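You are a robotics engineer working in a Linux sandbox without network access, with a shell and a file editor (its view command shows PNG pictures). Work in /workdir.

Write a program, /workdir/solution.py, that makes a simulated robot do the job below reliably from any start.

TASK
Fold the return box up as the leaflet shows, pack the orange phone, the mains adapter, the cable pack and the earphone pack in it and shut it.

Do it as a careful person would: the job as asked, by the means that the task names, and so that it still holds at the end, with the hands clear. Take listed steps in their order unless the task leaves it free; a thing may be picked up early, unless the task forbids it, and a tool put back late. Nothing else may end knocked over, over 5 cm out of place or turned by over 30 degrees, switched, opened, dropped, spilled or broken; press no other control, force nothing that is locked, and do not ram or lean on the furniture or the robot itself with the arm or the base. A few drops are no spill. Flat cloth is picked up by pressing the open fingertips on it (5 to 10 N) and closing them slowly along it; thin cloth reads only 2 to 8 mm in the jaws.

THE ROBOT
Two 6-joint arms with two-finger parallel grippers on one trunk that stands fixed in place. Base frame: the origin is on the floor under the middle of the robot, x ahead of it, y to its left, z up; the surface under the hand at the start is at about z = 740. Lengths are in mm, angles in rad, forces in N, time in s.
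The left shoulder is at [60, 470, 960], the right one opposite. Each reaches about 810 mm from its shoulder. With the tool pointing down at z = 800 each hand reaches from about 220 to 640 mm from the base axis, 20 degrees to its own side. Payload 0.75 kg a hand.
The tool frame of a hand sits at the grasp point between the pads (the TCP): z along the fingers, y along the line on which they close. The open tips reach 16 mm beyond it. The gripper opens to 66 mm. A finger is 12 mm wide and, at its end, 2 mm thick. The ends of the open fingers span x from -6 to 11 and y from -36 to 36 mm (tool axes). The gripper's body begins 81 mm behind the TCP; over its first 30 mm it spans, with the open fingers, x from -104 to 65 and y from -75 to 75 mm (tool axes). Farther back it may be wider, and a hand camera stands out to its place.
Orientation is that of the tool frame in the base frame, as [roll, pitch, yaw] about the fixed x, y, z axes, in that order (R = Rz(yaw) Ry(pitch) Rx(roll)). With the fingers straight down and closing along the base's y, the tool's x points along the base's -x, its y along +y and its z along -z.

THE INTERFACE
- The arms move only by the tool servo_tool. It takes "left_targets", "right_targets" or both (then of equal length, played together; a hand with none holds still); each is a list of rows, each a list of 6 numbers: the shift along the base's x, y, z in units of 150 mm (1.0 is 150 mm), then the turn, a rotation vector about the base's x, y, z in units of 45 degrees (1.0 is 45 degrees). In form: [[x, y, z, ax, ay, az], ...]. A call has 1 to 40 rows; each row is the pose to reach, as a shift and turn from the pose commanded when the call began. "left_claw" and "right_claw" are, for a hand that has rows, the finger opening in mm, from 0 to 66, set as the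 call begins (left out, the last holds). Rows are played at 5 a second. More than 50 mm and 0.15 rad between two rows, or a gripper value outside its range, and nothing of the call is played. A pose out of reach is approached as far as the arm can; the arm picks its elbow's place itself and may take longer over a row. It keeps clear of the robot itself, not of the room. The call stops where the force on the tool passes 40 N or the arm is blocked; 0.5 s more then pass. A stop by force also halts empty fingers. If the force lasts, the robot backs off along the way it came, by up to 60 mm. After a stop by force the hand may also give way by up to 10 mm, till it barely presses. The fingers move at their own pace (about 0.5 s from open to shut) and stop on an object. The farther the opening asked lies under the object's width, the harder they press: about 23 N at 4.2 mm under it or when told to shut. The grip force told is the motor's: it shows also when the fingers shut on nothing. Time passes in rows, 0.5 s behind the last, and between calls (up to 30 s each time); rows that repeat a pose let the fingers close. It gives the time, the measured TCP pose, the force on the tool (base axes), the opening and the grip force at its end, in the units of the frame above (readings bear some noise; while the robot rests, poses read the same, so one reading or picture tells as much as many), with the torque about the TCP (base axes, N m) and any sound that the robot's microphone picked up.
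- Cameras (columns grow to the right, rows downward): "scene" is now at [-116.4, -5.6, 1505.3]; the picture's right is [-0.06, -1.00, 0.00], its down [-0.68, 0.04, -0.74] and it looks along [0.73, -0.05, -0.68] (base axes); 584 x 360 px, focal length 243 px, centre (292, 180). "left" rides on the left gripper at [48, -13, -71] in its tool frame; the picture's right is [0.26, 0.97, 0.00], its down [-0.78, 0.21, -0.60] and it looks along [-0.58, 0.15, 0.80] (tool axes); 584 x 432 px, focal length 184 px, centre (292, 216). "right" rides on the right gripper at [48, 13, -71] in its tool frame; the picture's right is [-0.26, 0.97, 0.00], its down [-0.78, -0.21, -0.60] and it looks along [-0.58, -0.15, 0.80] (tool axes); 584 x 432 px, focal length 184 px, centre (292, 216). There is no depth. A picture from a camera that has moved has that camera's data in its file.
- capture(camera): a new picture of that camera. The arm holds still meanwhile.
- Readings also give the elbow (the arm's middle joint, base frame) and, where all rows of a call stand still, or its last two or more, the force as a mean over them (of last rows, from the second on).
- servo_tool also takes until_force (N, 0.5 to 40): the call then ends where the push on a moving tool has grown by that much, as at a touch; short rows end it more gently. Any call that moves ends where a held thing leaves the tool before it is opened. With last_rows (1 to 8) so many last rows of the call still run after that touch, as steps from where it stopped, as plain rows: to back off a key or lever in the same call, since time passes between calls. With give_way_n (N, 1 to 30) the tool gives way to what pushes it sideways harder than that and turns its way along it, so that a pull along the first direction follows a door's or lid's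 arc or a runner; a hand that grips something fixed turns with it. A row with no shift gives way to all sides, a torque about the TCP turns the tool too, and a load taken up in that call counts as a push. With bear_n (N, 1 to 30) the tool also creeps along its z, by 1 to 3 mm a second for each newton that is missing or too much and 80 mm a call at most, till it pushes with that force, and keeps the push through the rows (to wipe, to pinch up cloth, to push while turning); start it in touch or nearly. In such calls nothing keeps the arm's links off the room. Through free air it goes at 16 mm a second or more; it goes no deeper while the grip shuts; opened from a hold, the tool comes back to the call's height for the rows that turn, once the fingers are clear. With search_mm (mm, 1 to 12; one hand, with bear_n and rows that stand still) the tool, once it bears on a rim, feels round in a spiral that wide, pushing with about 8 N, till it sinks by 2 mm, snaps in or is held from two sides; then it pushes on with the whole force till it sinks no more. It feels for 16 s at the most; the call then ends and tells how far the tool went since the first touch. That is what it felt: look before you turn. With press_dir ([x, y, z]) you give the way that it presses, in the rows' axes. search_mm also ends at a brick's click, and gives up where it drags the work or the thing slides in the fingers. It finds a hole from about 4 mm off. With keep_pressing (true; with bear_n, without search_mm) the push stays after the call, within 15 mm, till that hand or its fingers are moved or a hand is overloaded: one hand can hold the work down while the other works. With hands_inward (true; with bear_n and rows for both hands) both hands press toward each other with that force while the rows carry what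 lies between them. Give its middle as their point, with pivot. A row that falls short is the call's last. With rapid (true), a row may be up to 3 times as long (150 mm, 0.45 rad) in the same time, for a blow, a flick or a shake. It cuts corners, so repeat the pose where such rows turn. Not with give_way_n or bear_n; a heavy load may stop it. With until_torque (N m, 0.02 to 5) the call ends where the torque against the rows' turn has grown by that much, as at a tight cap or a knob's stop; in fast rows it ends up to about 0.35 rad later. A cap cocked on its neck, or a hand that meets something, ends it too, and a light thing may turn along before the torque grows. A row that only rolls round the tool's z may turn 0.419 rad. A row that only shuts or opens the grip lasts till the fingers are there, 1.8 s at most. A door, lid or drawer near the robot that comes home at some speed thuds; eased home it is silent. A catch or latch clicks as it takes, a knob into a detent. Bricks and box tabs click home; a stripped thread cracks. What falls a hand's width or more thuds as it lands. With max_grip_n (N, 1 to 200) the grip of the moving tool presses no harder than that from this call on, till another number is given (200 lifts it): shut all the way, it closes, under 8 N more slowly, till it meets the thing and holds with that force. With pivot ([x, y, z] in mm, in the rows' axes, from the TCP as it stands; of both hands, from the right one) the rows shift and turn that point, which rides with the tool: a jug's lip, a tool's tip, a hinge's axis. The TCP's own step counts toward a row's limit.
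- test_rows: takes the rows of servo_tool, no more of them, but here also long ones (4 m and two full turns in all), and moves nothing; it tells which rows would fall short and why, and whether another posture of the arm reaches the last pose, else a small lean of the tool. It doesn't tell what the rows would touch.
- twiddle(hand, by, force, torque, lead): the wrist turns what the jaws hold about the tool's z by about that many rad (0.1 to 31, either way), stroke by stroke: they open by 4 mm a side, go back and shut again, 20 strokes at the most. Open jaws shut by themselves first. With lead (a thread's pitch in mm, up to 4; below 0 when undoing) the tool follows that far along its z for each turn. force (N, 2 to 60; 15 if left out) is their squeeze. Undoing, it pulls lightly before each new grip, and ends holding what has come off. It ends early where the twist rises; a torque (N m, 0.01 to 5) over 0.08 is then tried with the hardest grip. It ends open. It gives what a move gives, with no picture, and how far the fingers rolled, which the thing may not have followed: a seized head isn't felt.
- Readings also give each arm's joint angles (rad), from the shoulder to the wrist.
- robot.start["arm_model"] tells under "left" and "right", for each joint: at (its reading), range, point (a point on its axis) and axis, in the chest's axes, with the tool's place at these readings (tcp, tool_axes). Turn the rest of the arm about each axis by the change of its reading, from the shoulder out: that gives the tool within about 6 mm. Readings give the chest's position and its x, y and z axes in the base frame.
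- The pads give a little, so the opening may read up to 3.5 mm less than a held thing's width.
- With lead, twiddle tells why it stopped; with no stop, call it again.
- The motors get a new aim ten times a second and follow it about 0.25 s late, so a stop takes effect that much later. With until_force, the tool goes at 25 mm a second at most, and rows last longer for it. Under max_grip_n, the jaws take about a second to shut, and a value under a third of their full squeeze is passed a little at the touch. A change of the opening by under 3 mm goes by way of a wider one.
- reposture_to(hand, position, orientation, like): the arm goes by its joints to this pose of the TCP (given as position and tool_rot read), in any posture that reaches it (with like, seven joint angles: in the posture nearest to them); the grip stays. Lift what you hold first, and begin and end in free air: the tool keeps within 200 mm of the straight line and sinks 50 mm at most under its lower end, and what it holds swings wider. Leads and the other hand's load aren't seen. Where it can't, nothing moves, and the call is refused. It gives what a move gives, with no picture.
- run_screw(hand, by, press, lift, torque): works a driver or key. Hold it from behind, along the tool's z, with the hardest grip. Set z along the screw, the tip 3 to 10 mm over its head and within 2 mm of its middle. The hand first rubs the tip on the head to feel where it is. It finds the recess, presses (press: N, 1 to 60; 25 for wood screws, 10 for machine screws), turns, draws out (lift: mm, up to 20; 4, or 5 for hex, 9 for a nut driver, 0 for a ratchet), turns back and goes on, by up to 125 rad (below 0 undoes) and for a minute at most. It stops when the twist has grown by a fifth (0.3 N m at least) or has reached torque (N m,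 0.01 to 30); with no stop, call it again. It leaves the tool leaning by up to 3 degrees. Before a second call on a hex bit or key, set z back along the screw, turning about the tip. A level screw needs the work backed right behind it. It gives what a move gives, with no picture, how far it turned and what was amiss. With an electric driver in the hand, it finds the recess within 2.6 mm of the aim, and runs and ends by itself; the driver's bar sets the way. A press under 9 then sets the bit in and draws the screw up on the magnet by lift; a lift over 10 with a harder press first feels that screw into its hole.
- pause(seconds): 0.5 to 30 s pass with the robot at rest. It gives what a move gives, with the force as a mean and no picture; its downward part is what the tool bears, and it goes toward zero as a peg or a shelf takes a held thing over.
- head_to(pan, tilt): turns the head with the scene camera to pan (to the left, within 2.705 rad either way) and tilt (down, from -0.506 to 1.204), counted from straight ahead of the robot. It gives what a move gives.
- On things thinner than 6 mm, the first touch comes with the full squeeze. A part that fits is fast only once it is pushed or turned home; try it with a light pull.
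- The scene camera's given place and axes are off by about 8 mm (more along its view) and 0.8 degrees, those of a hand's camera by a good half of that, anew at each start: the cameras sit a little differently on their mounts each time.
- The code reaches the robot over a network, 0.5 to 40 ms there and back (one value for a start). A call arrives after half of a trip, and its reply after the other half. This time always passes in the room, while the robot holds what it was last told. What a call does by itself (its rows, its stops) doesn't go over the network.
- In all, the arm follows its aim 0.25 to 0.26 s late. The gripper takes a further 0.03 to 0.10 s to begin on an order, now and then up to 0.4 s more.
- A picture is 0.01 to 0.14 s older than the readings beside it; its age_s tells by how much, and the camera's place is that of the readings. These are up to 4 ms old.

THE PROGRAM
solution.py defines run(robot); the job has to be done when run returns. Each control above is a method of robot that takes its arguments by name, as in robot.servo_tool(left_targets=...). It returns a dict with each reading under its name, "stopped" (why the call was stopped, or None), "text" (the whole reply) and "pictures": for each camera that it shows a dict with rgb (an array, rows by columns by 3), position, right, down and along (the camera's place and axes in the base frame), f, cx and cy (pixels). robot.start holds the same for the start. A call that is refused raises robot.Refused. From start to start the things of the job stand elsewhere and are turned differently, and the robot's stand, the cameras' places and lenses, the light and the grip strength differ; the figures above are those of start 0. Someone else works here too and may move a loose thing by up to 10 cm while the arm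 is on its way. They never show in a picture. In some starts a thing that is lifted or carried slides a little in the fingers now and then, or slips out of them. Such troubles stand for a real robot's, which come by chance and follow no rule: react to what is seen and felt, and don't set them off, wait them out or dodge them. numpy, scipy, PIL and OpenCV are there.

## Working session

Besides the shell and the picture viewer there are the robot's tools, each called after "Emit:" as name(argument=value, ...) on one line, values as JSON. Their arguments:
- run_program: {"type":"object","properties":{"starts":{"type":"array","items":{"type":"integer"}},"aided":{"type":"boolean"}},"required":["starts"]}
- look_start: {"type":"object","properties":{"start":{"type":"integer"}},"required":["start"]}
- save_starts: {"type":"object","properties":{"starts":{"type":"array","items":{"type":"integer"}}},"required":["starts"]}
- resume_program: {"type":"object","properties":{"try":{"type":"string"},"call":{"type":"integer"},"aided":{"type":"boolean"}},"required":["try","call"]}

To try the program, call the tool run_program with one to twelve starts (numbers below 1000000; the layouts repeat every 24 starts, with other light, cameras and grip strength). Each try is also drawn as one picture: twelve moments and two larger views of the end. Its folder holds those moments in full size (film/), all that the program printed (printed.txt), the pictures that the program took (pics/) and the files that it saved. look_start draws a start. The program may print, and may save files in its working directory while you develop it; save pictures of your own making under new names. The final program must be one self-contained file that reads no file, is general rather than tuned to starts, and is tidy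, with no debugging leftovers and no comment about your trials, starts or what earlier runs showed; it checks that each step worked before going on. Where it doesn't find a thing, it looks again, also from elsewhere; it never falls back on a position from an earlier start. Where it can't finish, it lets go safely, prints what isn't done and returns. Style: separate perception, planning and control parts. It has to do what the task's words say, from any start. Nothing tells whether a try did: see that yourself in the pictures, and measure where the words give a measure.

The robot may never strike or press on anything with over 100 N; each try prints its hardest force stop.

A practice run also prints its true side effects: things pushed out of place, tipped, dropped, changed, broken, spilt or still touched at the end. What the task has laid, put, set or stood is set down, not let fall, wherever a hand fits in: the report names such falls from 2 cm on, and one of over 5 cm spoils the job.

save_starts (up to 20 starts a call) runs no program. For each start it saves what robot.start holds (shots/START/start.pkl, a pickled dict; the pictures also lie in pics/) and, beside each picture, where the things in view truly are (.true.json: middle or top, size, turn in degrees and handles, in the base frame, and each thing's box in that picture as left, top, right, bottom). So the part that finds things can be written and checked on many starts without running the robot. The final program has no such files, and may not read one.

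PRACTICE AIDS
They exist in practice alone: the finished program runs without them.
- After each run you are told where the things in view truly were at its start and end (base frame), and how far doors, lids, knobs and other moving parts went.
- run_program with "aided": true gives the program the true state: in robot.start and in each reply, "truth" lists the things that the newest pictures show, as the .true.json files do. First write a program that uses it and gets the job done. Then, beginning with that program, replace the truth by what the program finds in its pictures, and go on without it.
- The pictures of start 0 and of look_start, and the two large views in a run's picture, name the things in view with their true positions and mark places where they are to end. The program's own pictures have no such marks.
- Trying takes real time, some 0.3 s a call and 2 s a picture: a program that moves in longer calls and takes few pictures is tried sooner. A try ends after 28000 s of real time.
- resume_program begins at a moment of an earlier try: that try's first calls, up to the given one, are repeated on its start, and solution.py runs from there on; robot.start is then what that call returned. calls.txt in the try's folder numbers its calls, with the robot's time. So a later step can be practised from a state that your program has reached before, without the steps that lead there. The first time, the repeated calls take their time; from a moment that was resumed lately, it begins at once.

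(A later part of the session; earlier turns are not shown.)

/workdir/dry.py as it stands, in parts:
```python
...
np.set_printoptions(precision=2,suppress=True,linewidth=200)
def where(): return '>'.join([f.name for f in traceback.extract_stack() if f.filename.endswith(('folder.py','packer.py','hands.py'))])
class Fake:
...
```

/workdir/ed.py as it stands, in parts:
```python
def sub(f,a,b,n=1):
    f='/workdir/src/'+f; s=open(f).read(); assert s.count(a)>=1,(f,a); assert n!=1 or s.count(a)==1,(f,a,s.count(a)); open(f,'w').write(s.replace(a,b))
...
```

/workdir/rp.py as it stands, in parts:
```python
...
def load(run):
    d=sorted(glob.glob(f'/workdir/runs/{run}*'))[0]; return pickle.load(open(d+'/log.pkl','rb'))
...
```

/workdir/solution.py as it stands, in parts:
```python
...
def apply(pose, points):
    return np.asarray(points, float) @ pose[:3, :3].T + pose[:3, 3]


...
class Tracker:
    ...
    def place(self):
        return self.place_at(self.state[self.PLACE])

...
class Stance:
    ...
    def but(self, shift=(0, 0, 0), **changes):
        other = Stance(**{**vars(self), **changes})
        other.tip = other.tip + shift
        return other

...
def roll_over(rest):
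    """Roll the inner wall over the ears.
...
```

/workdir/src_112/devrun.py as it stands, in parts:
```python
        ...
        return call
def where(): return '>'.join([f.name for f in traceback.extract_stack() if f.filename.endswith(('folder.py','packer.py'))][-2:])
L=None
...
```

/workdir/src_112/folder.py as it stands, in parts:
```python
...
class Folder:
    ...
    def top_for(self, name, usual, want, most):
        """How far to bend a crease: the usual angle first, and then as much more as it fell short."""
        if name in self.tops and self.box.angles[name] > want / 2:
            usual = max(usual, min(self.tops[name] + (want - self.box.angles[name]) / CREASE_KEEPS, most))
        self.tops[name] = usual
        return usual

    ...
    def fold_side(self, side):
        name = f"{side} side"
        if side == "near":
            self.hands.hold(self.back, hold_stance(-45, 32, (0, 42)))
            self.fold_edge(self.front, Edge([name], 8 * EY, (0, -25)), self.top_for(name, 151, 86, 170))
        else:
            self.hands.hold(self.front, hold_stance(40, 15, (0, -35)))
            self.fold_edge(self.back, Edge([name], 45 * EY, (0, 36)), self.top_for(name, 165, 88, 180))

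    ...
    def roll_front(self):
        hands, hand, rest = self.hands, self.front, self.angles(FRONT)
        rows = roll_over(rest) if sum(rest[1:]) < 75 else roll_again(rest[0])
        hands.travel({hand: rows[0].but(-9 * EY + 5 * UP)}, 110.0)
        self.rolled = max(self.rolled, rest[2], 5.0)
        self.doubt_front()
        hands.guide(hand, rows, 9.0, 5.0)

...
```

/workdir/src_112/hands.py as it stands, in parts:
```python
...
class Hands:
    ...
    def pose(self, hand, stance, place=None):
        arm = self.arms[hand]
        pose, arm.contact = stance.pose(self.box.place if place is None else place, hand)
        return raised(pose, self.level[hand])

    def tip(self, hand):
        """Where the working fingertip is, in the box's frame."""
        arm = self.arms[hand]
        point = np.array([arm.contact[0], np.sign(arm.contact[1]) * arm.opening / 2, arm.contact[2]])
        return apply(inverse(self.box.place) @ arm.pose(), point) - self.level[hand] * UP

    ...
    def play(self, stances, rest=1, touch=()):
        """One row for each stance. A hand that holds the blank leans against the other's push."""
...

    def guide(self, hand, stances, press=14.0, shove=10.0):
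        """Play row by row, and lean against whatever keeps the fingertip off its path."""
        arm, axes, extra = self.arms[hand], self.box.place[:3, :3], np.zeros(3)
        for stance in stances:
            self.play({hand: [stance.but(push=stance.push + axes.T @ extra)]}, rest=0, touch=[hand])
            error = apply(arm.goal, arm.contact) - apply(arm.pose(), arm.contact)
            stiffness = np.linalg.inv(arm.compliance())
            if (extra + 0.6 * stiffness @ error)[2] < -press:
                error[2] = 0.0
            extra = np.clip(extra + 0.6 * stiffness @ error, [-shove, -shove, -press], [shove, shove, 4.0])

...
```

```bash
cd /workdir && cat src/devjob.py; cat src/ctl.py | sed -n 1,233p
```

```text
from dev import *
from hands import *
import os,glob,time
NAMES={'front wall':'front wall','wall top':'wall top','inner wall':'inner wall','back wall':'back wall','lid':'lid','lid flap':'flap'}
for a,b in (('side','side'),('front ear','front ear'),('back ear','back ear'),('lid wing','wing')):
    NAMES['right '+a]='near '+b; NAMES['left '+a]='far '+b
def abbr(n): return ''.join(w[0] for w in n.split()).upper() if ' ' in n and 'wing' not in n else n[0]+'w' if 'wing' in n else n
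class TrueBox:
    def __init__(s): s.angles={n:0. for n in PANELS if n!='base'}; s.place=None; s.items={}; s.seen=[]
    def update(s,r):
        T=truth(r); b=T.get('return box')
        for n,t in T.items():
            if 'size' in t and 'centre' in t and n!='return box': s.items[n]=t
        if not b: return
        flip=abs(b['yaw'])<90
        def nm(n):
            n=NAMES[n]
            return n.replace('near','@').replace('far','near').replace('@','far') if flip else n
        parts={nm(n[11:]):t for n,t in T.items() if 'now' in t and n[11:] in NAMES}; s.seen=list(parts)
        for n,t in parts.items(): s.angles[n]=t['now']
        F=folded(s.angles); yaw=np.radians(b['yaw']); M=np.diag([-1. if flip else 1,1,1])
        P=[np.zeros(3)]+[apply(F[PANELS[n].parent],PANELS[n].hinge) for n in parts if PANELS[n].parent in list(parts)+['base'] and 'ear' not in n and 'wing' not in n]
        Q=[b['centre']]+[t['pivot'] for n,t in parts.items() if PANELS[n].parent in list(parts)+['base'] and 'ear' not in n and 'wing' not in n]
        P=(np.array(P)@M)[:,:2]; Q=np.array(Q)[:,:2]; p,q=P-P.mean(0),Q-Q.mean(0)
        yaw=np.arctan2((p[:,0]*q[:,1]-p[:,1]*q[:,0]).sum()+3000*np.sin(yaw),(p*q).sum()+3000*np.cos(yaw)); R=rot([0,0,yaw])
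        s.place=frame(R@M,[*(Q.mean(0)-R[:2,:2]@P.mean(0)),741.5]); s.yaw=np.degrees(yaw)%360; s.tilt=b['tilt']; s.z=b['centre'][2]
    def __str__(s): return f"[{s.place[0,3]:.0f} {s.place[1,3]:.0f} {s.yaw:.1f}"+(f" t{s.tilt} z{s.z:.0f}" if s.tilt else '')+"] "+' '.join(f'{abbr(n)}{v:.0f}'+('' if n in s.seen else '?') for n,v in s.angles.items() if abs(v)>.6)
def staged(Job,stages):
    def run(robot):
        rec=Rec(robot); first=0; base=0
        if os.path.exists('/workdir/from.txt'):
            r,name=open('/workdir/from.txt').read().split()
            job,base=pickle.load(open(glob.glob('/workdir/runs/'+r+'*')[0]+f'/{name}.snap','rb')); job.__class__=Job; job.robot=job.arms.robot=rec; job.hands.__dict__={**Hands(job.arms,job.box).__dict__,**job.hands.__dict__}; first=stages.index(name)+1
        else: job=Job(rec)
        try:
            for name in stages[first:]:
                getattr(job,name)(); say('==',name,'call',base+rec.n,'clock',job.arms.reply['clock'],'out',job.box)
                job.robot=job.arms.robot=None; pickle.dump((job,base+rec.n),open(f'{name}.snap','wb')); job.robot=job.arms.robot=rec
        except Exception:
            import traceback; say(traceback.format_exc(-4)); job.rep('failed')
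        finally: rec.save(); robot.head_to(pan=2.0, tilt=-0.5)
    return run
import re
from kin import *

ROW_UNITS = np.array([150.0] * 3 + [np.pi / 4] * 3)
STIFFNESS = np.array([140.0, 380.0, 320.0, 20.0, 55.0, 15.0])


class Arm:
    """One soft arm: what it reads, what it was told, and how far it trails."""

    def __init__(self, start, hand):
        self.hand = hand
        self.chain = Chain(start, hand)
        self.offsets = np.zeros(6)
        self.q = self.chain.zero.copy()
        self.read(start)
        self.slip = np.zeros(6)
        self.contact = np.array([4.0, 0.0, 16.0])
        self.trail = np.r_[np.zeros(6), np.ones(6), 2.9, 1.5, 10.0, 10.0]
        self.doubt = np.diag(np.r_[[4.0] * 3, [0.01] * 3, [0.5, 0.2, 0.3, 0.6, 0.6, 0.6], 0.8, 1.5, 15, 15] ** 2)
        self.told = self.command(self.q, self.slip)
        self.goal = self.pose()
        self.push = np.zeros(3)
        self.free = True

    def read(self, reply):
        h = self.hand
        self.q, _ = self.chain.solve(read_pose(reply, h), np.array(reply[h + "_joint angles"])[self.chain.used])
        self.opening = reply[h + "_gripper_width"]
        self.force = np.array(reply[h + "_contact_force"])
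        self.grip = reply[h + "_finger_force"]

    def pose(self):
        """Best estimate of where the tool truly is."""
        return self.chain.forward(self.q + self.offsets)[0]

    def recalibrate(self, offsets):
        """Take new joint errors without moving the arm."""
        q = self.chain.solve(self.goal, self.q + self.offsets)[0] - self.offsets
        self.offsets = offsets.copy()
        self.goal = self.chain.forward(q + offsets)[0]

    def shapes(self):
        """The hand's and the arm's convex parts in the base frame."""
        links = []
        tool, _ = self.chain.forward(self.q + self.offsets, links)
        joints, cube = [*links[0][[1, 2, 4]], apply(tool, [0, 0, -160])], block((-32, 32), (-32, 32), (-32, 32))
        return ([apply(tool, part) for part in hand_parts(self.opening)]
                + [np.vstack([a + cube, b + cube]) for a, b in zip(joints, joints[1:])])

    def compliance(self):
        """How far the tool gives way, in mm for each newton."""
        jac = self.chain.forward(self.q)[1][:3]
        return jac @ np.diag(1e-3 / STIFFNESS) @ jac.T

    def weight_torques(self, q):
        links = []
        tool, jac = self.chain.forward(q, links)
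        points, axes = links
        masses = ((0.8, (points[1] + points[2]) / 2, 1), (0.7, (points[2] + points[4]) / 2, 3),
                  (0.2, points[4], 4), (0.75, apply(tool, [-5, 0, -110]), 5))
        torques = np.zeros(6)
        for mass, centre, last in masses:
            torques[:last + 1] -= 9.81e-3 * mass * np.cross(axes, centre - points)[:last + 1, 2]
        return torques, tool, jac

    def lead_terms(self, q, slip):
        """How the command must lead the joints at q, as a linear map of the trail figures."""
        torques, tool, jac = self.weight_torques(q)
        friction = np.array([3, 6, 3, 4, 5, 4]) + np.array([0, 2, 1.7, 0, 0, 0]) * np.abs(torques)
        joints = np.c_[np.diag(friction * slip), -np.diag(torques)[:, 1:5]] * 1e-3
        return joints, tool, jac

    def command(self, q, slip, push=np.zeros(3)):
        """The pose to tell so that the joints come to q and the tool presses with push."""
        joints, tool, jac = self.lead_terms(q, slip)
        wrench = np.r_[push, np.cross(tool[:3, :3] @ self.contact, push)]
        lead = joints @ self.trail[6:] + jac.T @ wrench * 1e-3 / STIFFNESS
        return displaced(self.chain.forward(q + lead)[0], self.trail[:6])

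    def learn(self, moved):
        """Refine the trail figures from a move that ended in free air."""
        joints, _, jac = self.lead_terms(self.q, self.slip)
        terms = np.c_[np.eye(6), jac @ joints]
        error = difference(self.told, self.command(self.q, self.slip))
        band = np.array([3, 16, 9, 4, 5, 4]) * 1e-3
        loose = np.where(np.abs(moved) > 0.02, 0.15, 1.0) * band
        noise = jac @ np.diag(loose ** 2) @ jac.T + np.diag(np.r_[[0.5] * 3, [0.004] * 3] ** 2)
        self.doubt[:6, :6] += np.diag(np.r_[[0.4] * 3, [0.001] * 3] ** 2)
        gain = self.doubt @ terms.T @ np.linalg.inv(terms @ self.doubt @ terms.T + noise)
        self.trail += gain @ error
        self.doubt -= gain @ terms @ self.doubt

    def settle(self):
        """Take the place where the tool rests as its goal."""
        self.goal = frame(self.goal[:3, :3], self.pose()[:3, 3])

    def lose_track(self):
        """After a stop the arm is told to stay where it is."""
        self.slip = np.zeros(6)
        self.told = self.command(self.q, self.slip)
        self.doubt[:6, :6] += np.diag(np.r_[[3.0] * 3, [0.01] * 3] ** 2)
        self.goal, self.push, self.free = self.pose(), np.zeros(3), False


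def line(start, goal, speed=30.0):
    """Poses from start to goal, one for each row, speed in mm a row."""
    step = difference(goal, start)
    count = int(max(np.linalg.norm(step[:3]) / speed, np.linalg.norm(step[3:]) / min(0.11, speed / 100))) + 1
    return [displaced(start, step * (i + 1) / count) for i in range(count)]


class Arms:
    """Plays paths of true tool poses on both arms."""

    def __init__(self, robot):
        self.robot = robot
        self.arm = {h: Arm(robot.start, h) for h in HANDS}
        self.carrying, self.heard = False, ""

    def __getitem__(self, hand):
        return self.arm[hand]

    def follow(self, paths, claws=None, push=None, touch=(), rest=1, **extras):
        """Play the paths together. Hands in touch, or with a push, end against something."""
        push = push or {}
        count = max([len(p) for p in paths.values()] + [1]) + rest
        commands, moved = {}, {}
        for hand in paths:
            arm = self.arm[hand]
            path = [arm.chain.within_reach(pose, arm.contact) for pose in paths[hand]] or [arm.goal]
            path += [path[-1]] * (count - len(path))
            pushes = np.atleast_2d(np.array(push.get(hand, np.zeros(3)), float))
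            q, slip, commands[hand] = arm.q.copy(), arm.slip.copy(), []
            if not arm.free:
                q = arm.chain.solve(arm.goal, q + arm.offsets)[0] - arm.offsets
            marks = q.copy()
            for i, pose in enumerate(path):
                solved, miss = arm.chain.solve(pose, q + arm.offsets)
                if miss > 1.0:
                    raise Trouble(f"the {hand} hand cannot reach {pose[:3, 3].round()}")
                change = solved - arm.offsets - q
                marks = np.where(change * slip < 0, q, marks)
                slip = np.clip(slip + change / 0.002, -1, 1)
                q = q + change
                wanted = pushes[min(i, len(pushes) - 1)]
                force = wanted if i else (arm.push + wanted) / 2 if count > 1 else wanted
                commands[hand].append(arm.command(q, slip, force))
            moved[hand] = (q - marks, slip, path[-1], wanted)
        self.play(commands, claws or {}, extras)
        for hand, (travel, slip, goal, wanted) in moved.items():
            arm = self.arm[hand]
            arm.slip, arm.goal, arm.push = slip, goal, wanted
            arm.free = hand not in touch and not wanted.any()
            if arm.free and np.linalg.norm(arm.force) < 26:
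                arm.learn(travel)

    def take(self, reply):
        for arm in self.arm.values():
            arm.read(reply)
        self.heard += str(reply.get("heard") or "")

    def wait(self, seconds):
        self.take(self.robot.pause(seconds=seconds))

    def play(self, commands, claws, extras):
        """Send the commanded poses. A stop that only tells of card leaving the fingers is played through."""
        for hand in commands:
            commands[hand] = [self.arm[hand].told] + commands[hand]
        dense = {hand: [] for hand in commands}
        for i in range(1, len(next(iter(commands.values())))):
            steps = {h: difference(c[i], c[i - 1]) for h, c in commands.items()}
            parts = int(max(max(np.linalg.norm(s[:3]) / 49, np.linalg.norm(s[3:]) / 0.147) for s in steps.values())) + 1
            for hand, step in steps.items():
                dense[hand] += [displaced(commands[hand][i - 1], step * (k + 1) / parts) for k in range(parts)]
        first = 0
        while first < len(next(iter(dense.values()))):
            call, count = dict(extras), 40
            for hand, poses in dense.items():
                turns = [np.linalg.norm(difference(p, self.arm[hand].told)[3:]) for p in poses[first:first + 40]]
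                count = min([count] + [i for i, turn in enumerate(turns) if turn > 2.6])
            for hand, poses in dense.items():
                arm, chunk = self.arm[hand], poses[first:first + count]
                call[hand + "_targets"] = [(difference(p, arm.told) / ROW_UNITS).tolist() for p in chunk]
                arm.told = chunk[-1]
                if hand in claws and first == 0:
                    call[hand + "_claw"] = float(claws[hand])
            try:
                reply = self.robot.servo_tool(**call)
            except self.robot.Refused as refusal:
                reply = {**self.robot.pause(seconds=0.5), "stopped": f"refused: {refusal}"}
            self.take(reply)
            stopped = reply["stopped"]
            if stopped:
                for hand in dense:
                    self.arm[hand].lose_track()
                if "left the tool" in stopped and not self.carrying:
                    row = re.search(r"in row (\d+)", stopped)
                    first += int(row.group(1)) - 1 if row else 0
                    left_over = {h: poses[min(first, len(poses) - 1):] for h, poses in dense.items()}
                    return self.play(left_over, claws, extras)
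                raise Trouble(stopped)
            first += count

    def nudge(self, hand, shifts, claw=None, **extras):
        """Shift the commanded pose as it stands, so that a press on something lasts."""
        arm = self.arm[hand]
        rows = [displaced(arm.told, np.r_[shift, 0, 0, 0][:6]) for shift in shifts]
        self.play({hand: rows}, {} if claw is None else {hand: claw}, extras)
        arm.free = False

    def go(self, goals, speed=30.0, **options):
        self.follow({h: line(self.arm[h].goal, g, speed) for h, g in goals.items()}, **options)

    def touch_down(self, hands, depth=25.0):
        """Lower the hands in short steps until each rests on something; tell which do."""
        first = {h: self.arm[h].goal[2, 3] for h in hands}
        steps = {h: float(np.clip(3.5 / np.linalg.inv(self.arm[h].compliance())[2, 2], 1.2, 3.0)) for h in hands}
        moving, landed, lags = list(hands), [], {h: [] for h in hands}
        while moving:
            self.follow({h: [raised(self.arm[h].goal, -steps[h])] for h in moving},
                        touch=moving, rest=0)
            for hand in list(moving):
                arm = self.arm[hand]
                lags[hand].append((arm.pose()[2, 3] - arm.goal[2, 3], arm.force[2]))
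                lag, force = np.array(lags[hand]).T
                if len(lag) > 2 and lag[-1] - lag[-3] > 1.4 * steps[hand] and force[-1] > 9.5:
                    landed.append(hand)
                if hand in landed or first[hand] - arm.goal[2, 3] > depth:
                    moving.remove(hand)
        for hand in landed:
            self.arm[hand].settle()
        return landed
```

```bash
cd /workdir && python tr.py 106_start414 326 372 left FW WT IW NS NFE FS FFE | cut -c1-130; echo; python tr.py 106_start408 360 392 left FW WT IW NS NFE FS FFE | cut -c1-130; awk 'NR>=305 && NR<=376 {printf "%s:%s ", $1,$2}' runs/112_start388/calls.txt
```

```text
326 roll_front -2,-133,71 -3,-179,48 w52 F -3,1,4 50/16/6/83/85/83/87 t-122.8,87.9 b411,3
327 roll_front -1,-124,65 -1,-170,43 w52 F 10,-6,3 51/16/6/83/85/83/87 t-121.6,88.5 b411,3
328 roll_front -0,-112,71 -0,-158,48 w52 F 8,-6,-1 58/16/6/83/85/83/87 t-109.6,94.0 b411,3
329 roll_front -0,-104,78 -0,-150,55 w52 F 10,-7,1 63/16/6/83/85/83/87 t-101.5,96.7 b411,3
330 roll_front -0,-98,79 -0,-144,56 w52 F 11,-8,3 67/16/6/83/86/83/87 t-94.5,98.4 b411,3
331 roll_front -1,-89,80 -1,-135,57 w52 F 10,-7,3 74/16/6/83/87/83/87 t-83.0,100.0 b411,3
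332 roll_front -2,-81,80 -2,-127,57 w51 F 11,-9,2 79/16/6/83/88/83/88 t-72.6,100.4 b411,3
333 roll_front -2,-71,80 -2,-117,57 w51 F 10,-9,2 86/18/6/83/89/83/89 t-60.3,99.3 b411,3
334 roll_front -1,-63,79 -1,-109,56 w51 F 9,-10,3 91/19/7/83/92/83/92 t-50.3,96.9 b411,3
335 roll_front -1,-58,76 -2,-104,53 w51 F 12,-11,4 91/26/11/83/93/83/93 t-41.5,91.7 b411,3
336 roll_front -1,-54,73 -2,-100,51 w51 F 10,-10,5 91/31/13/83/99/83/100 t-36.1,87.4 b411,3
337 roll_front -2,-51,71 -2,-97,49 w51 F 10,-11,7 92/35/15/83/103/83/104 t-32.2,83.6 b411,3
338 roll_front -2,-47,67 -2,-93,45 w51 F 11,-11,7 92/43/16/82/105/83/106 t-26.7,76.1 b411,3
339 roll_front -2,-45,64 -2,-91,41 w51 F 11,-12,6 92/50/16/82/107/83/108 t-23.6,70.7 b411,3
340 roll_front -2,-41,63 -3,-87,41 w51 F 12,-13,4 93/54/15/82/110/83/112 t-22.0,67.3 b411,3
341 roll_front -2,-38,62 -2,-84,39 w51 F 8,-10,8 93/58/15/82/110/83/112 t-20.8,64.0 b411,3
342 roll_front -2,-37,58 -2,-81,37 w48 F 7,-11,9 92/62/17/83/108/83/109 t-20.0,59.0 b411,3
343 roll_front -2,-37,55 -3,-77,38 w44 F 12,-16,12 92/61/23/84/108/84/109 t-19.7,54.8 b411,3
344 roll_front -3,-36,54 -3,-77,38 w44 F 12,-16,14 92/60/28/84/108/84/109 t-19.8,52.3 b411,3
345 roll_front -2,-36,53 -3,-78,39 w44 F 10,-16,16 92/60/30/84/108/84/109 t-19.9,50.8 b411,3
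346 roll_front -3,-36,51 -3,-75,41 w40 F 8,-13,16 91/61/33/85/107/86/108 t-20.5,48.1 b411,3
347 roll_front -3,-36,50 -3,-76,42 w40 F 5,-8,15 91/61/34/86/107/86/108 t-20.7,47.2 b411,3
348 roll_front 1,-45,35 0,-82,30 w36 F 6,-8,7 86/88/38/90/89/91/90 t-31.4,24.5 b411,3
349 roll_front 5,-47,24 5,-80,22 w33 F 11,-10,6 88/97/47/90/90/90/90 t-39.8,12.0 b411,3
350 roll_front 4,-49,23 4,-77,22 w29 F 8,-4,5 88/97/49/90/90/90/90 t-41.6,10.6 b411,3
351 draw_tabs 1,-44,23 0,-77,24 w32 F 13,-13,4 88/97/44/90/90/90/90 t-38.3,13.3 b411,3
352 draw_tabs -0,-44,18 -1,-77,19 w32 F 13,-11,7 88/97/49/90/90/90/90 t-41.3,10.8 b411,3
353 draw_tabs -1,-45,12 -1,-77,13 w32 F 7,-7,6 88/97/53/90/90/90/90 t-44.3,8.7 b411,3
354 draw_tabs -0,-45,4 -1,-78,5 w32 F 11,-9,3 89/97/56/90/90/90/90 t-46.5,7.4 b411,3
355 draw_tabs 1,-47,2 0,-76,3 w28 F -12,14,5 89/97/59/90/90/90/90 t-48.5,6.4 b411,3
356 draw_tabs 0,-51,2 0,-75,4 w25 F -13,14,-11 89/92/68/90/90/90/90 t-51.9,5.4 b411,3
357 draw_tabs 1,-55,3 0,-76,4 w21 F -13,16,-12 89/82/84/90/90/90/90 t-56.1,5.4 b411,3
358 draw_tabs 1,-61,8 1,-76,9 w15 F -15,19,-9 89/72/102/89/90/89/90 t-61.9,5.4 b411,3
359 draw_tabs 2,-64,12 2,-77,13 w13 F 9,-10,1 90/78/102/89/90/89/90 t-66.4,4.3 b411,3
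360 draw_tabs 2,-66,12 2,-76,13 w10 F -14,17,-4 90/79/101/89/90/89/90 t-67.2,4.1 b411,3
361 draw_tabs 2,-66,13 2,-76,14 w10 F -8,11,-9 90/80/101/89/90/89/90 t-67.4,4.0 b411,3
362 drag_tabs 2,-67,14 2,-76,14 w9 F -8,11,-4 90/80/101/89/90/89/90 t-67.5,4.0 b411,3
363 drag_tabs 2,-66,15 2,-77,16 w11 F -2,4,-7 90/81/100/89/90/89/90 t-67.4,3.9 b411,3
364 drag_tabs 5,-65,2 4,-76,3 w10 F -6,7,21 90/83/96/89/90/89/90 t-66.4,3.6 b411,3
365 drag_tabs 5,-65,2 4,-76,2 w10 F -5,6,18 90/83/96/89/90/89/90 t-66.4,3.6 b411,3
366 seat_tabs 4,-64,2 4,-86,3 w22 F 3,-6,21 89/83/96/89/90/89/90 t-66.4,3.6 b411,3
367 seat_tabs 4,-61,61 4,-85,61 w24 F 2,-1,-7 89/83/96/89/90/89/90 t-66.4,3.6 b411,3
368 press_ridg -0,-70,66 w0 F 15,-14,0 89/83/96/89/90/89/90 t-66.4,3.6 b411,3
369 press_ridg -1,-71,68 w0 F 3,-2,-6 89/83/96/89/90/89/90 t-66.4,3.6 b411,3
370  -0,-70,98 w0 F 2,-2,-7 89/83/96/89/90/89/90 t-66.4,3.6 b411,3
371  0,-69,99 w0 F 1,-0,-6 89/83/96/89/90/89/90 t-66.4,3.6 b412,4
372  -0,-69,100 w0 F -1,1,-5 89/83/96/89/90/89/90 t-66.4,3.6 b412,3

360 roll_front -1,-57,75 -1,-103,53 w52 F 10,-9,5 91/31/8/82/93/83/93 t-40.8,91.1 b429,-4
361 roll_front -1,-53,72 -1,-99,49 w52 F 10,-10,6 91/37/10/82/94/83/94 t-34.7,85.7 b429,-4
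362 roll_front -1,-49,68 -1,-96,46 w52 F 9,-10,6 91/44/12/82/96/83/96 t-29.3,79.3 b429,-4
363 roll_front -1,-47,66 -1,-93,44 w52 F 11,-10,6 92/48/12/82/103/83/104 t-26.2,75.2 b429,-4
364 roll_front -1,-45,63 -1,-91,42 w51 F 10,-14,5 92/52/12/82/108/83/110 t-23.7,71.3 b429,-4
365 roll_front -1,-42,61 -1,-88,39 w51 F 9,-12,6 93/58/12/82/110/83/113 t-21.5,66.6 b429,-4
366 roll_front -0,-37,59 -1,-83,37 w51 F 9,-11,7 93/64/12/82/110/83/113 t-20.0,61.2 b429,-4
367 roll_front -0,-36,57 -1,-79,37 w48 F 11,-14,9 93/64/15/83/111/83/112 t-19.6,58.6 b429,-4
368 roll_front -0,-36,56 -1,-80,37 w48 F 14,-15,14 92/64/18/83/111/83/112 t-19.4,56.3 b429,-4
369 roll_front -0,-36,52 -1,-77,37 w44 F 13,-14,15 92/64/24/84/111/84/113 t-19.6,51.9 b429,-4
370 roll_front -1,-36,52 -1,-78,39 w44 F 14,-16,16 92/64/26/85/111/85/113 t-19.8,50.4 b429,-4
371 roll_front -1,-36,51 -1,-75,40 w40 F 13,-14,18 92/66/26/86/111/86/113 t-20.0,48.9 b430,-4
372 roll_front -1,-37,50 -1,-77,42 w41 F 12,-11,19 91/66/27/86/111/86/113 t-20.2,48.4 b430,-4
373 roll_front -0,-40,43 -1,-77,37 w37 F 3,-3,11 90/78/28/88/93/92/108 t-23.1,37.6 b430,-4
374 roll_front -0,-41,42 -1,-77,39 w36 F 5,-1,11 88/78/32/88/92/92/105 t-24.5,36.4 b429,-4
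375 roll_front -0,-45,41 -0,-76,39 w32 F -7,10,13 88/71/46/87/91/92/103 t-26.9,32.1 b429,-4
376 draw_tabs -0,-45,25 -1,-77,26 w32 F 15,-13,6 88/96/42/90/90/90/90 t-36.3,15.1 b429,-4
377 draw_tabs -1,-44,18 -1,-77,20 w33 F 11,-10,8 88/97/47/90/90/90/90 t-40.2,11.6 b429,-4
378 draw_tabs -2,-44,12 -2,-77,14 w33 F 2,-1,7 88/97/51/90/90/90/90 t-43.2,9.4 b429,-4
379 draw_tabs 1,-46,1 1,-78,3 w32 F 13,-11,5 89/97/56/90/90/90/90 t-46.4,7.5 b429,-4
380 draw_tabs 2,-51,1 2,-76,3 w25 F 4,-6,3 89/94/66/90/90/90/90 t-51.4,5.4 b430,-5
381 draw_tabs 2,-52,2 2,-76,3 w25 F -16,20,-8 89/92/68/90/90/90/90 t-51.9,5.5 b430,-5
382 draw_tabs 2,-57,2 1,-76,3 w19 F -18,19,-10 89/79/89/90/90/90/90 t-57.5,5.5 b430,-5
383 draw_tabs 1,-61,4 1,-76,5 w16 F -11,12,-11 89/72/100/89/90/89/90 t-61.2,5.4 b430,-4
384 draw_tabs -1,-66,14 -1,-76,15 w11 F 4,-4,4 90/77/102/89/90/89/90 t-66.4,4.4 b430,-4
385 draw_tabs 2,-66,11 2,-77,12 w11 F -14,14,-2 90/80/100/89/90/89/90 t-67.1,4.0 b430,-4
386 draw_tabs 4,-66,12 4,-78,13 w11 F 2,0,-5 90/80/100/89/90/89/90 t-67.3,3.9 b430,-4
387 drag_tabs 4,-67,14 4,-76,14 w9 F 7,-6,-1 90/80/100/89/90/89/90 t-67.5,3.9 b430,-4
388 drag_tabs 4,-67,14 4,-76,15 w10 F -12,15,-0 90/80/100/89/90/89/90 t-67.4,3.9 b429,-4
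389 drag_tabs 8,-67,1 8,-76,2 w10 F -1,1,24 90/83/98/89/90/89/90 t-67.3,3.6 b430,-5
390 drag_tabs 8,-67,1 8,-76,2 w10 F -5,2,20 90/83/98/89/90/89/90 t-67.3,3.6 b430,-5
391 seat_tabs 7,-63,1 7,-86,3 w24 F 4,-6,0 90/82/97/89/90/89/90 t-66.4,3.7 b430,-5
392 seat_tabs 8,-62,55 8,-86,55 w24 F 2,-0,-6 90/82/97/89/90/89/90 t-66.4,3.7 b430,-5
305:452.4 306:454.9 307:456.2 308:457.5 309:458.2 310:459.0 311:459.7 312:460.5 313:461.2 314:462.1 315:462.9 316:463.6 317:464.3 318:465.0 319:465.7 320:466.4 321:467.1 322:467.9 323:468.6 324:469.3 325:470.5 326:471.2 327:472.4 328:473.2 329:474.4 330:475.6 331:476.8 332:477.6 333:478.3 334:479.0 335:479.7 336:480.9 337:481.7 338:482.4 339:483.6 340:484.3 341:485.0 342:485.8 343:487.1 344:488.6 345:491.6 346:492.7 347:494.8 348:496.2 349:497.9 350:499.9 351:502.9 352:504.0 353:506.1 354:507.4 355:508.9 356:510.5 357:513.4 358:514.6 359:516.7 360:518.2 361:519.8 362:521.3 363:522.9 364:524.8 365:526.0 366:527.3 367:529.0 368:530.1 369:533.5 370:534.7 371:538.0 372:539.1 373:540.9 374:542.6 375:546.6 376:546.6 
```

```bash
cd /workdir && python - <<'EOF'
import cv2,numpy as np
d='runs/112_start388/pics/'
ims=[cv2.imread(d+n) for n in ('344_left.png','430_left.png','515_left.png','559_left.png')]
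s=[cv2.resize(cv2.imread(d+n)[130:260,200:376],(584,432),interpolation=cv2.INTER_CUBIC) for n in ('418_scene.png','628_scene.png')]
cv2.imwrite('v/b.png',np.vstack([np.hstack(ims[:2]+s[:1]),np.hstack(ims[2:]+s[1:])]))
EOF
```

```text
(no output)
```

View /workdir/v/b.png

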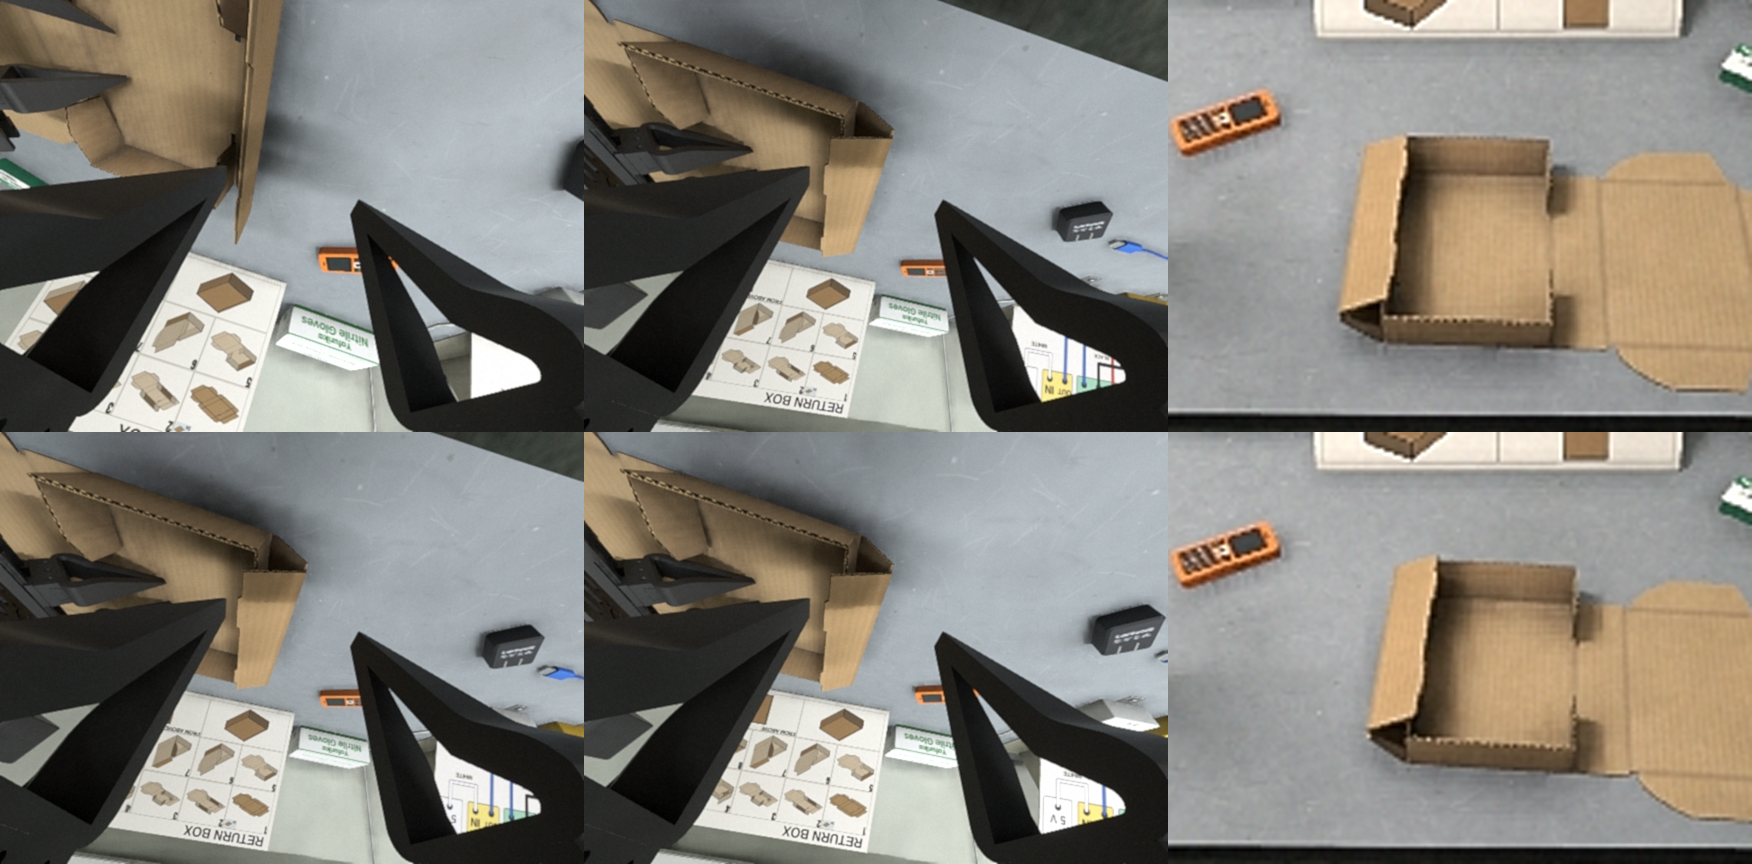

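```bash
cd /workdir && cat > tw.py <<'EOF'
from rp import *
import glob,os
from concurrent.futures import ProcessPoolExecutor
def one(d):
    if not os.path.exists(d+'/log.pkl'): return
    st,calls,looks=pickle.load(open(d+'/log.pkl','rb'))
    rows=[(n,ang) for n,name,w,r,ang,place in calls if w.endswith('roll_front')]
    if not rows: return
    rows=[r for r in rows if r[0]<rows[0][0]+40]
    A=lambda k: np.array([a[k] for n,a in rows])
    ear=np.maximum(A('near front ear'),A('far front ear')); wt=A('wall top'); iw=A('inner wall'); snap=np.argmax(wt>72) if wt.max()>72 else -1
    def first(key):
        x=[ang for n,name,w,r,ang,place in calls if key in w]
        return f"{x[0]['near side']:.1f},{x[0]['far side']:.1f}" if x else '-'
    mx=lambda k: max(ang[k] for n,name,w,r,ang,place in calls)
    return f"{os.path.basename(d)} max {mx('near side'):.0f},{mx('far side'):.0f} S {first('fold_back_ears')} {first('fold_front_ears')} {first('square_side')} {first('roll_front')} F {A('front wall')[0]:.0f}/{wt[0]:.0f}/{iw[0]:.0f} FWmax {A('front wall').max():.1f} ear {ear.max():.0f} stuck {((wt>55)&(wt<72)).sum()} iw {iw[snap-1]:.0f} end {wt[-1]:.0f}/{iw[-1]:.0f}"
ds=[d for run in sys.argv[1:] for d in sorted(glob.glob(f'/workdir/runs/{run}*'))]
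for r in ProcessPoolExecutor(8).map(one,ds):
    if r: print(r)
EOF
timeout 100 python tw.py 09 10 11
```

```text
090_start148 max 146,146 S 83.8,84.1 75.3,74.7 77.4,76.1 83.9,84.2 F 48/28/7 FWmax 92.2 ear 110 stuck 8 iw 35 end 79/101
090_start149 max 146,145 S 84.3,83.7 75.9,74.5 78.7,75.1 84.4,83.9 F 47/30/6 FWmax 91.7 ear 105 stuck 8 iw 31 end 80/101
090_start150 max 147,145 S 84.5,83.5 76.3,74.8 78.2,75.7 84.4,83.6 F 45/33/4 FWmax 91.4 ear 101 stuck 10 iw 48 end 80/100
090_start151 max 146,146 S 83.9,84.3 75.8,74.9 77.8,75.8 84.1,84.7 F 49/27/6 FWmax 91.9 ear 110 stuck 8 iw 30 end 76/104
090_start152 max 146,145 S 84.0,83.9 75.8,74.9 78.4,75.4 83.3,83.5 F 50/17/5 FWmax 105.0 ear 152 stuck 3 iw 14 end 61/13
090_start153 max 146,145 S 83.8,83.4 76.1,74.8 78.2,75.1 82.8,83.3 F 50/16/6 FWmax 103.3 ear 149 stuck 8 iw 14 end 65/13
090_start154 max 147,145 S 84.3,84.0 75.2,74.7 78.8,76.1 84.1,84.2 F 49/26/2 FWmax 92.0 ear 108 stuck 7 iw 41 end 76/105
090_start155 max 146,145 S 84.0,83.9 76.1,74.9 79.0,75.7 83.8,83.9 F 43/33/7 FWmax 91.6 ear 102 stuck 11 iw 35 end 70/109
090_start156 max 147,146 S 84.5,84.2 76.0,74.8 79.5,76.4 84.3,84.4 F 48/29/5 FWmax 91.9 ear 108 stuck 11 iw 34 end 74/105
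090_start157 max 147,146 S 84.4,84.0 76.2,75.0 77.5,75.6 84.7,84.3 F 49/25/6 FWmax 91.8 ear 107 stuck 9 iw 34 end 70/109
090_start166 max 146,146 S 83.7,84.1 76.2,74.9 77.1,76.9 83.8,84.2 F 46/31/6 FWmax 91.8 ear 105 stuck 11 iw 43 end 70/104
091_start153 max 90,90 S - - - 83.3,83.7 F 50/22/3 FWmax 92.4 ear 112 stuck 7 iw 32 end 98/47
094_start155 max 92,92 S - - - 87.0,87.0 F 51/54/62 FWmax 74.9 ear 113 stuck 1 iw 52 end 84/27
095_start153 max 92,90 S - - 77.9,78.2 84.5,78.2 F 58/37/6 FWmax 91.7 ear 108 stuck 8 iw 26 end 98/46
096_start155 max 89,89 S - - - 87.1,87.0 F 51/54/63 FWmax 90.7 ear 94 stuck 5 iw 80 end 67/82
098_start151 max 145,145 S 83.8,83.8 75.2,75.5 78.7,75.4 83.3,83.6 F 50/18/7 FWmax 92.2 ear 108 stuck 7 iw 45 end 94/53
098_start152 max 146,145 S 83.8,83.5 75.7,75.0 77.9,75.3 83.2,83.1 F 50/17/7 FWmax 92.6 ear 111 stuck 7 iw 29 end 93/61
098_start153 max 146,145 S 83.8,83.6 75.6,74.7 77.8,74.9 83.1,83.3 F 50/19/2 FWmax 92.4 ear 110 stuck 8 iw 34 end 97/47
098_start154 max 146,145 S 84.1,83.7 76.0,75.4 78.1,76.7 83.8,83.7 F 50/18/7 FWmax 92.1 ear 107 stuck 6 iw 54 end 81/69
098_start155 max 146,146 S 83.7,84.0 75.9,75.1 78.9,76.3 83.1,83.7 F 43/32/6 FWmax 91.3 ear 100 stuck 7 iw 48 end 88/62
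098_start161 max 147,146 S 84.4,84.2 76.2,75.4 78.5,75.8 84.9,84.6 F 47/26/9 FWmax 91.0 ear 98 stuck 6 iw 40 end 96/52
098_start302 max 145,146 S 78.0,84.2 74.7,74.6 76.7,77.9 82.9,84.4 F 49/24/3 FWmax 92.1 ear 110 stuck 8 iw 40 end 95/54
098_start303 max 147,146 S 84.4,84.0 76.0,75.0 78.4,76.4 83.6,84.0 F 41/33/6 FWmax 91.2 ear 100 stuck 7 iw 38 end 95/54
098_start304 max 146,146 S 84.1,84.2 75.6,75.2 78.0,75.8 84.5,84.4 F 48/29/3 FWmax 91.2 ear 99 stuck 6 iw 43 end 96/58
098_start305 max 147,146 S 84.7,84.4 76.1,75.1 79.2,76.4 84.7,84.5 F 41/34/4 FWmax 90.9 ear 98 stuck 6 iw 18 end 98/50
098_start306 max 146,145 S 84.0,83.7 76.1,75.0 79.0,74.7 83.9,84.0 F 47/29/5 FWmax 91.2 ear 99 stuck 6 iw 40 end 96/52
098_start307 max 147,146 S 84.6,84.2 76.7,74.9 78.6,76.6 84.7,84.6 F 44/33/7 FWmax 90.9 ear 98 stuck 6 iw 36 end 97/58
099_start154 max 90,90 S - - - 83.6,83.6 F 50/17/6 FWmax 92.3 ear 109 stuck 8 iw 42 end 85/68
103_start154 max 144,146 S 83.1,84.1 75.4,74.5 76.9,76.3 82.2,83.7 F 50/18/4 FWmax 92.9 ear 118 stuck 7 iw 23 end 72/46
103_start309 max 146,145 S 84.1,83.7 76.4,74.9 78.0,76.7 84.3,83.7 F 47/29/7 FWmax 91.1 ear 98 stuck 5 iw 45 end 94/57
103_start318 max 146,147 S 84.0,84.7 75.6,75.5 77.8,76.6 84.1,85.2 F 42/34/6 FWmax 90.8 ear 98 stuck 5 iw 17 end 98/53
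103_start319 max 148,147 S 85.0,84.7 76.6,76.0 78.7,77.0 84.9,85.0 F 46/29/8 FWmax 90.9 ear 98 stuck 6 iw 35 end 97/49
103_start320 max 149,145 S 85.7,83.5 75.7,75.0 79.1,74.6 86.0,83.8 F 44/33/6 FWmax 90.8 ear 98 stuck 4 iw 15 end 98/49
103_start321 max 146,145 S 83.6,83.7 75.8,75.1 77.4,76.2 83.3,83.3 F 50/20/3 FWmax 91.9 ear 104 stuck 6 iw 49 end 88/58
103_start322 max 147,145 S 84.2,83.5 76.0,75.3 76.7,75.4 83.7,83.6 F 50/20/4 FWmax 92.2 ear 108 stuck 8 iw 36 end 96/55
103_start323 max 144,145 S 83.1,83.5 75.9,74.7 77.1,75.0 82.9,83.6 F 50/23/5 FWmax 92.2 ear 108 stuck 7 iw 36 end 97/50
103_start324 max 148,146 S 85.0,84.3 75.9,76.0 80.2,76.0 85.0,84.6 F 44/34/7 FWmax 90.8 ear 98 stuck 6 iw 19 end 97/48
103_start325 max 147,145 S 84.5,83.9 76.3,75.3 77.9,76.4 83.9,84.2 F 49/26/7 FWmax 91.0 ear 98 stuck 2 iw 21 end 98/57
106_start408 max 146,145 S 83.9,83.8 75.8,74.5 79.5,75.1 83.2,83.6 F 50/19/4 FWmax 92.7 ear 113 stuck 9 iw 27 end 71/46
106_start409 max 147,146 S 84.4,84.4 75.9,75.4 79.2,75.9 84.1,84.7 F 46/28/9 FWmax 91.1 ear 99 stuck 7 iw 48 end 96/52
106_start410 max 146,146 S 83.9,84.0 75.5,74.7 78.8,75.1 83.9,84.5 F 41/34/8 FWmax 90.9 ear 98 stuck 7 iw 39 end 92/57
106_start411 max 147,147 S 84.7,84.8 75.7,75.1 78.7,77.3 84.9,85.1 F 47/29/8 FWmax 90.9 ear 98 stuck 5 iw 27 end 97/51
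106_start412 max 147,144 S 83.6,83.2 75.9,74.8 78.3,74.4 84.3,83.3 F 46/30/7 FWmax 91.2 ear 99 stuck 7 iw 49 end 89/60
106_start413 max 146,145 S 83.8,83.5 75.7,74.4 79.1,75.8 83.5,83.3 F 49/23/6 FWmax 92.0 ear 105 stuck 8 iw 44 end 92/59
106_start414 max 146,145 S 83.8,83.8 75.9,75.4 76.5,76.6 83.2,83.4 F 50/16/6 FWmax 92.6 ear 112 stuck 7 iw 34 end 97/49
106_start415 max 144,145 S 82.9,83.6 75.9,74.2 76.6,75.9 83.0,83.4 F 46/30/7 FWmax 91.3 ear 99 stuck 8 iw 53 end 84/67
106_start416 max 146,147 S 83.7,84.5 75.9,75.0 78.3,76.4 83.4,85.1 F 42/32/8 FWmax 91.0 ear 99 stuck 7 iw 38 end 95/54
106_start417 max 146,145 S 83.8,83.7 75.8,75.5 77.8,75.3 83.9,84.0 F 43/32/6 FWmax 91.1 ear 99 stuck 8 iw 42 end 97/49
106_start418 max 146,145 S 84.0,83.9 76.1,74.2 78.9,76.2 83.8,84.3 F 42/34/7 FWmax 91.0 ear 99 stuck 7 iw 34 end 98/47
106_start419 max 145,145 S 83.5,83.7 75.3,74.8 77.6,75.6 83.7,83.6 F 49/27/6 FWmax 91.3 ear 99 stuck 5 iw 40 end 96/53
110_start372 max 146,148 S 84.3,85.2 75.8,76.3 77.5,76.2 84.1,84.9 F 50/17/5 FWmax 91.6 ear 105 stuck 6 iw 38 end 92/61
111_start372 max 92,90 S - - 82.8,83.9 84.2,83.9 F 48/17/5 FWmax 92.1 ear 108 stuck 8 iw 37 end 97/52
```

```bash
cd /workdir && python - <<'EOF'
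from ed import sub
sub('folder.py','self.top_for(name, 151, 86, 170)','self.top_for(name, 157, 88, 172)')
sub('folder.py','self.top_for(name, 165, 88, 180)','self.top_for(name, 172, 90, 182)')
sub('folder.py','hands.guide(hand, rows, 9.0, 5.0)','hands.guide(hand, rows, 9.0, 5.0, 10)')
sub('hands.py','''    def guide(self, hand, stances, press=14.0, shove=10.0):
        """Play row by row, and lean against whatever keeps the fingertip off its path."""
        arm, axes, extra = self.arms[hand], self.box.place[:3, :3], np.zeros(3)
        for stance in stances:
            self.play({hand: [stance.but(push=stance.push + axes.T @ extra)]}, rest=0, touch=[hand])
            error = apply(arm.goal, arm.contact) - apply(arm.pose(), arm.contact)
''','''    def guide(self, hand, stances, press=14.0, shove=10.0, patience=0):
        """Play row by row, and lean against whatever keeps the fingertip off its path.

        Where the fingertip hangs well over its path, it waits for the card to yield, for so many rows in all.
        """
        arm, axes, extra, stances = self.arms[hand], self.box.place[:3, :3], np.zeros(3), list(stances)
        while stances:
            self.play({hand: [stances[0].but(push=stances[0].push + axes.T @ extra)]}, rest=0, touch=[hand])
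            error = apply(arm.goal, arm.contact) - apply(arm.pose(), arm.contact)
            if patience and error[2] < -11:
                patience -= 1
            else:
                stances.pop(0)
''')
EOF
python - <<'EOF'
import sys; sys.path.insert(0,'/workdir/src')
from folder import *
for r in ([50,17,5],[44,33,6]):
    print([tuple(s.tip[1:].round().astype(int).tolist()) for s in roll_over(r)])
EOF
printf "import sys; sys.path.insert(0,'/workdir/src')\nimport devrun\nrun=devrun.make('fold_front')\n" > solution.py
```

```text
[(-121, 68), (-112, 72), (-104, 76), (-94, 79), (-85, 80), (-76, 81), (-66, 80), (-62, 78), (-59, 76), (-55, 73), (-52, 70), (-49, 67), (-45, 67), (-41, 65), (-39, 61), (-37, 57), (-36, 52), (-36, 47), (-37, 43), (-38, 38), (-39, 34), (-41, 31), (-44, 27), (-47, 24), (-50, 22)]
[(-120, 66), (-112, 70), (-103, 74), (-94, 76), (-86, 78), (-77, 78), (-68, 77), (-59, 76), (-55, 73), (-52, 70), (-49, 66), (-46, 63), (-42, 61), (-38, 60), (-37, 55), (-36, 51), (-37, 46), (-37, 41), (-38, 37), (-40, 33), (-42, 30), (-45, 27), (-47, 24), (-50, 22)]
```

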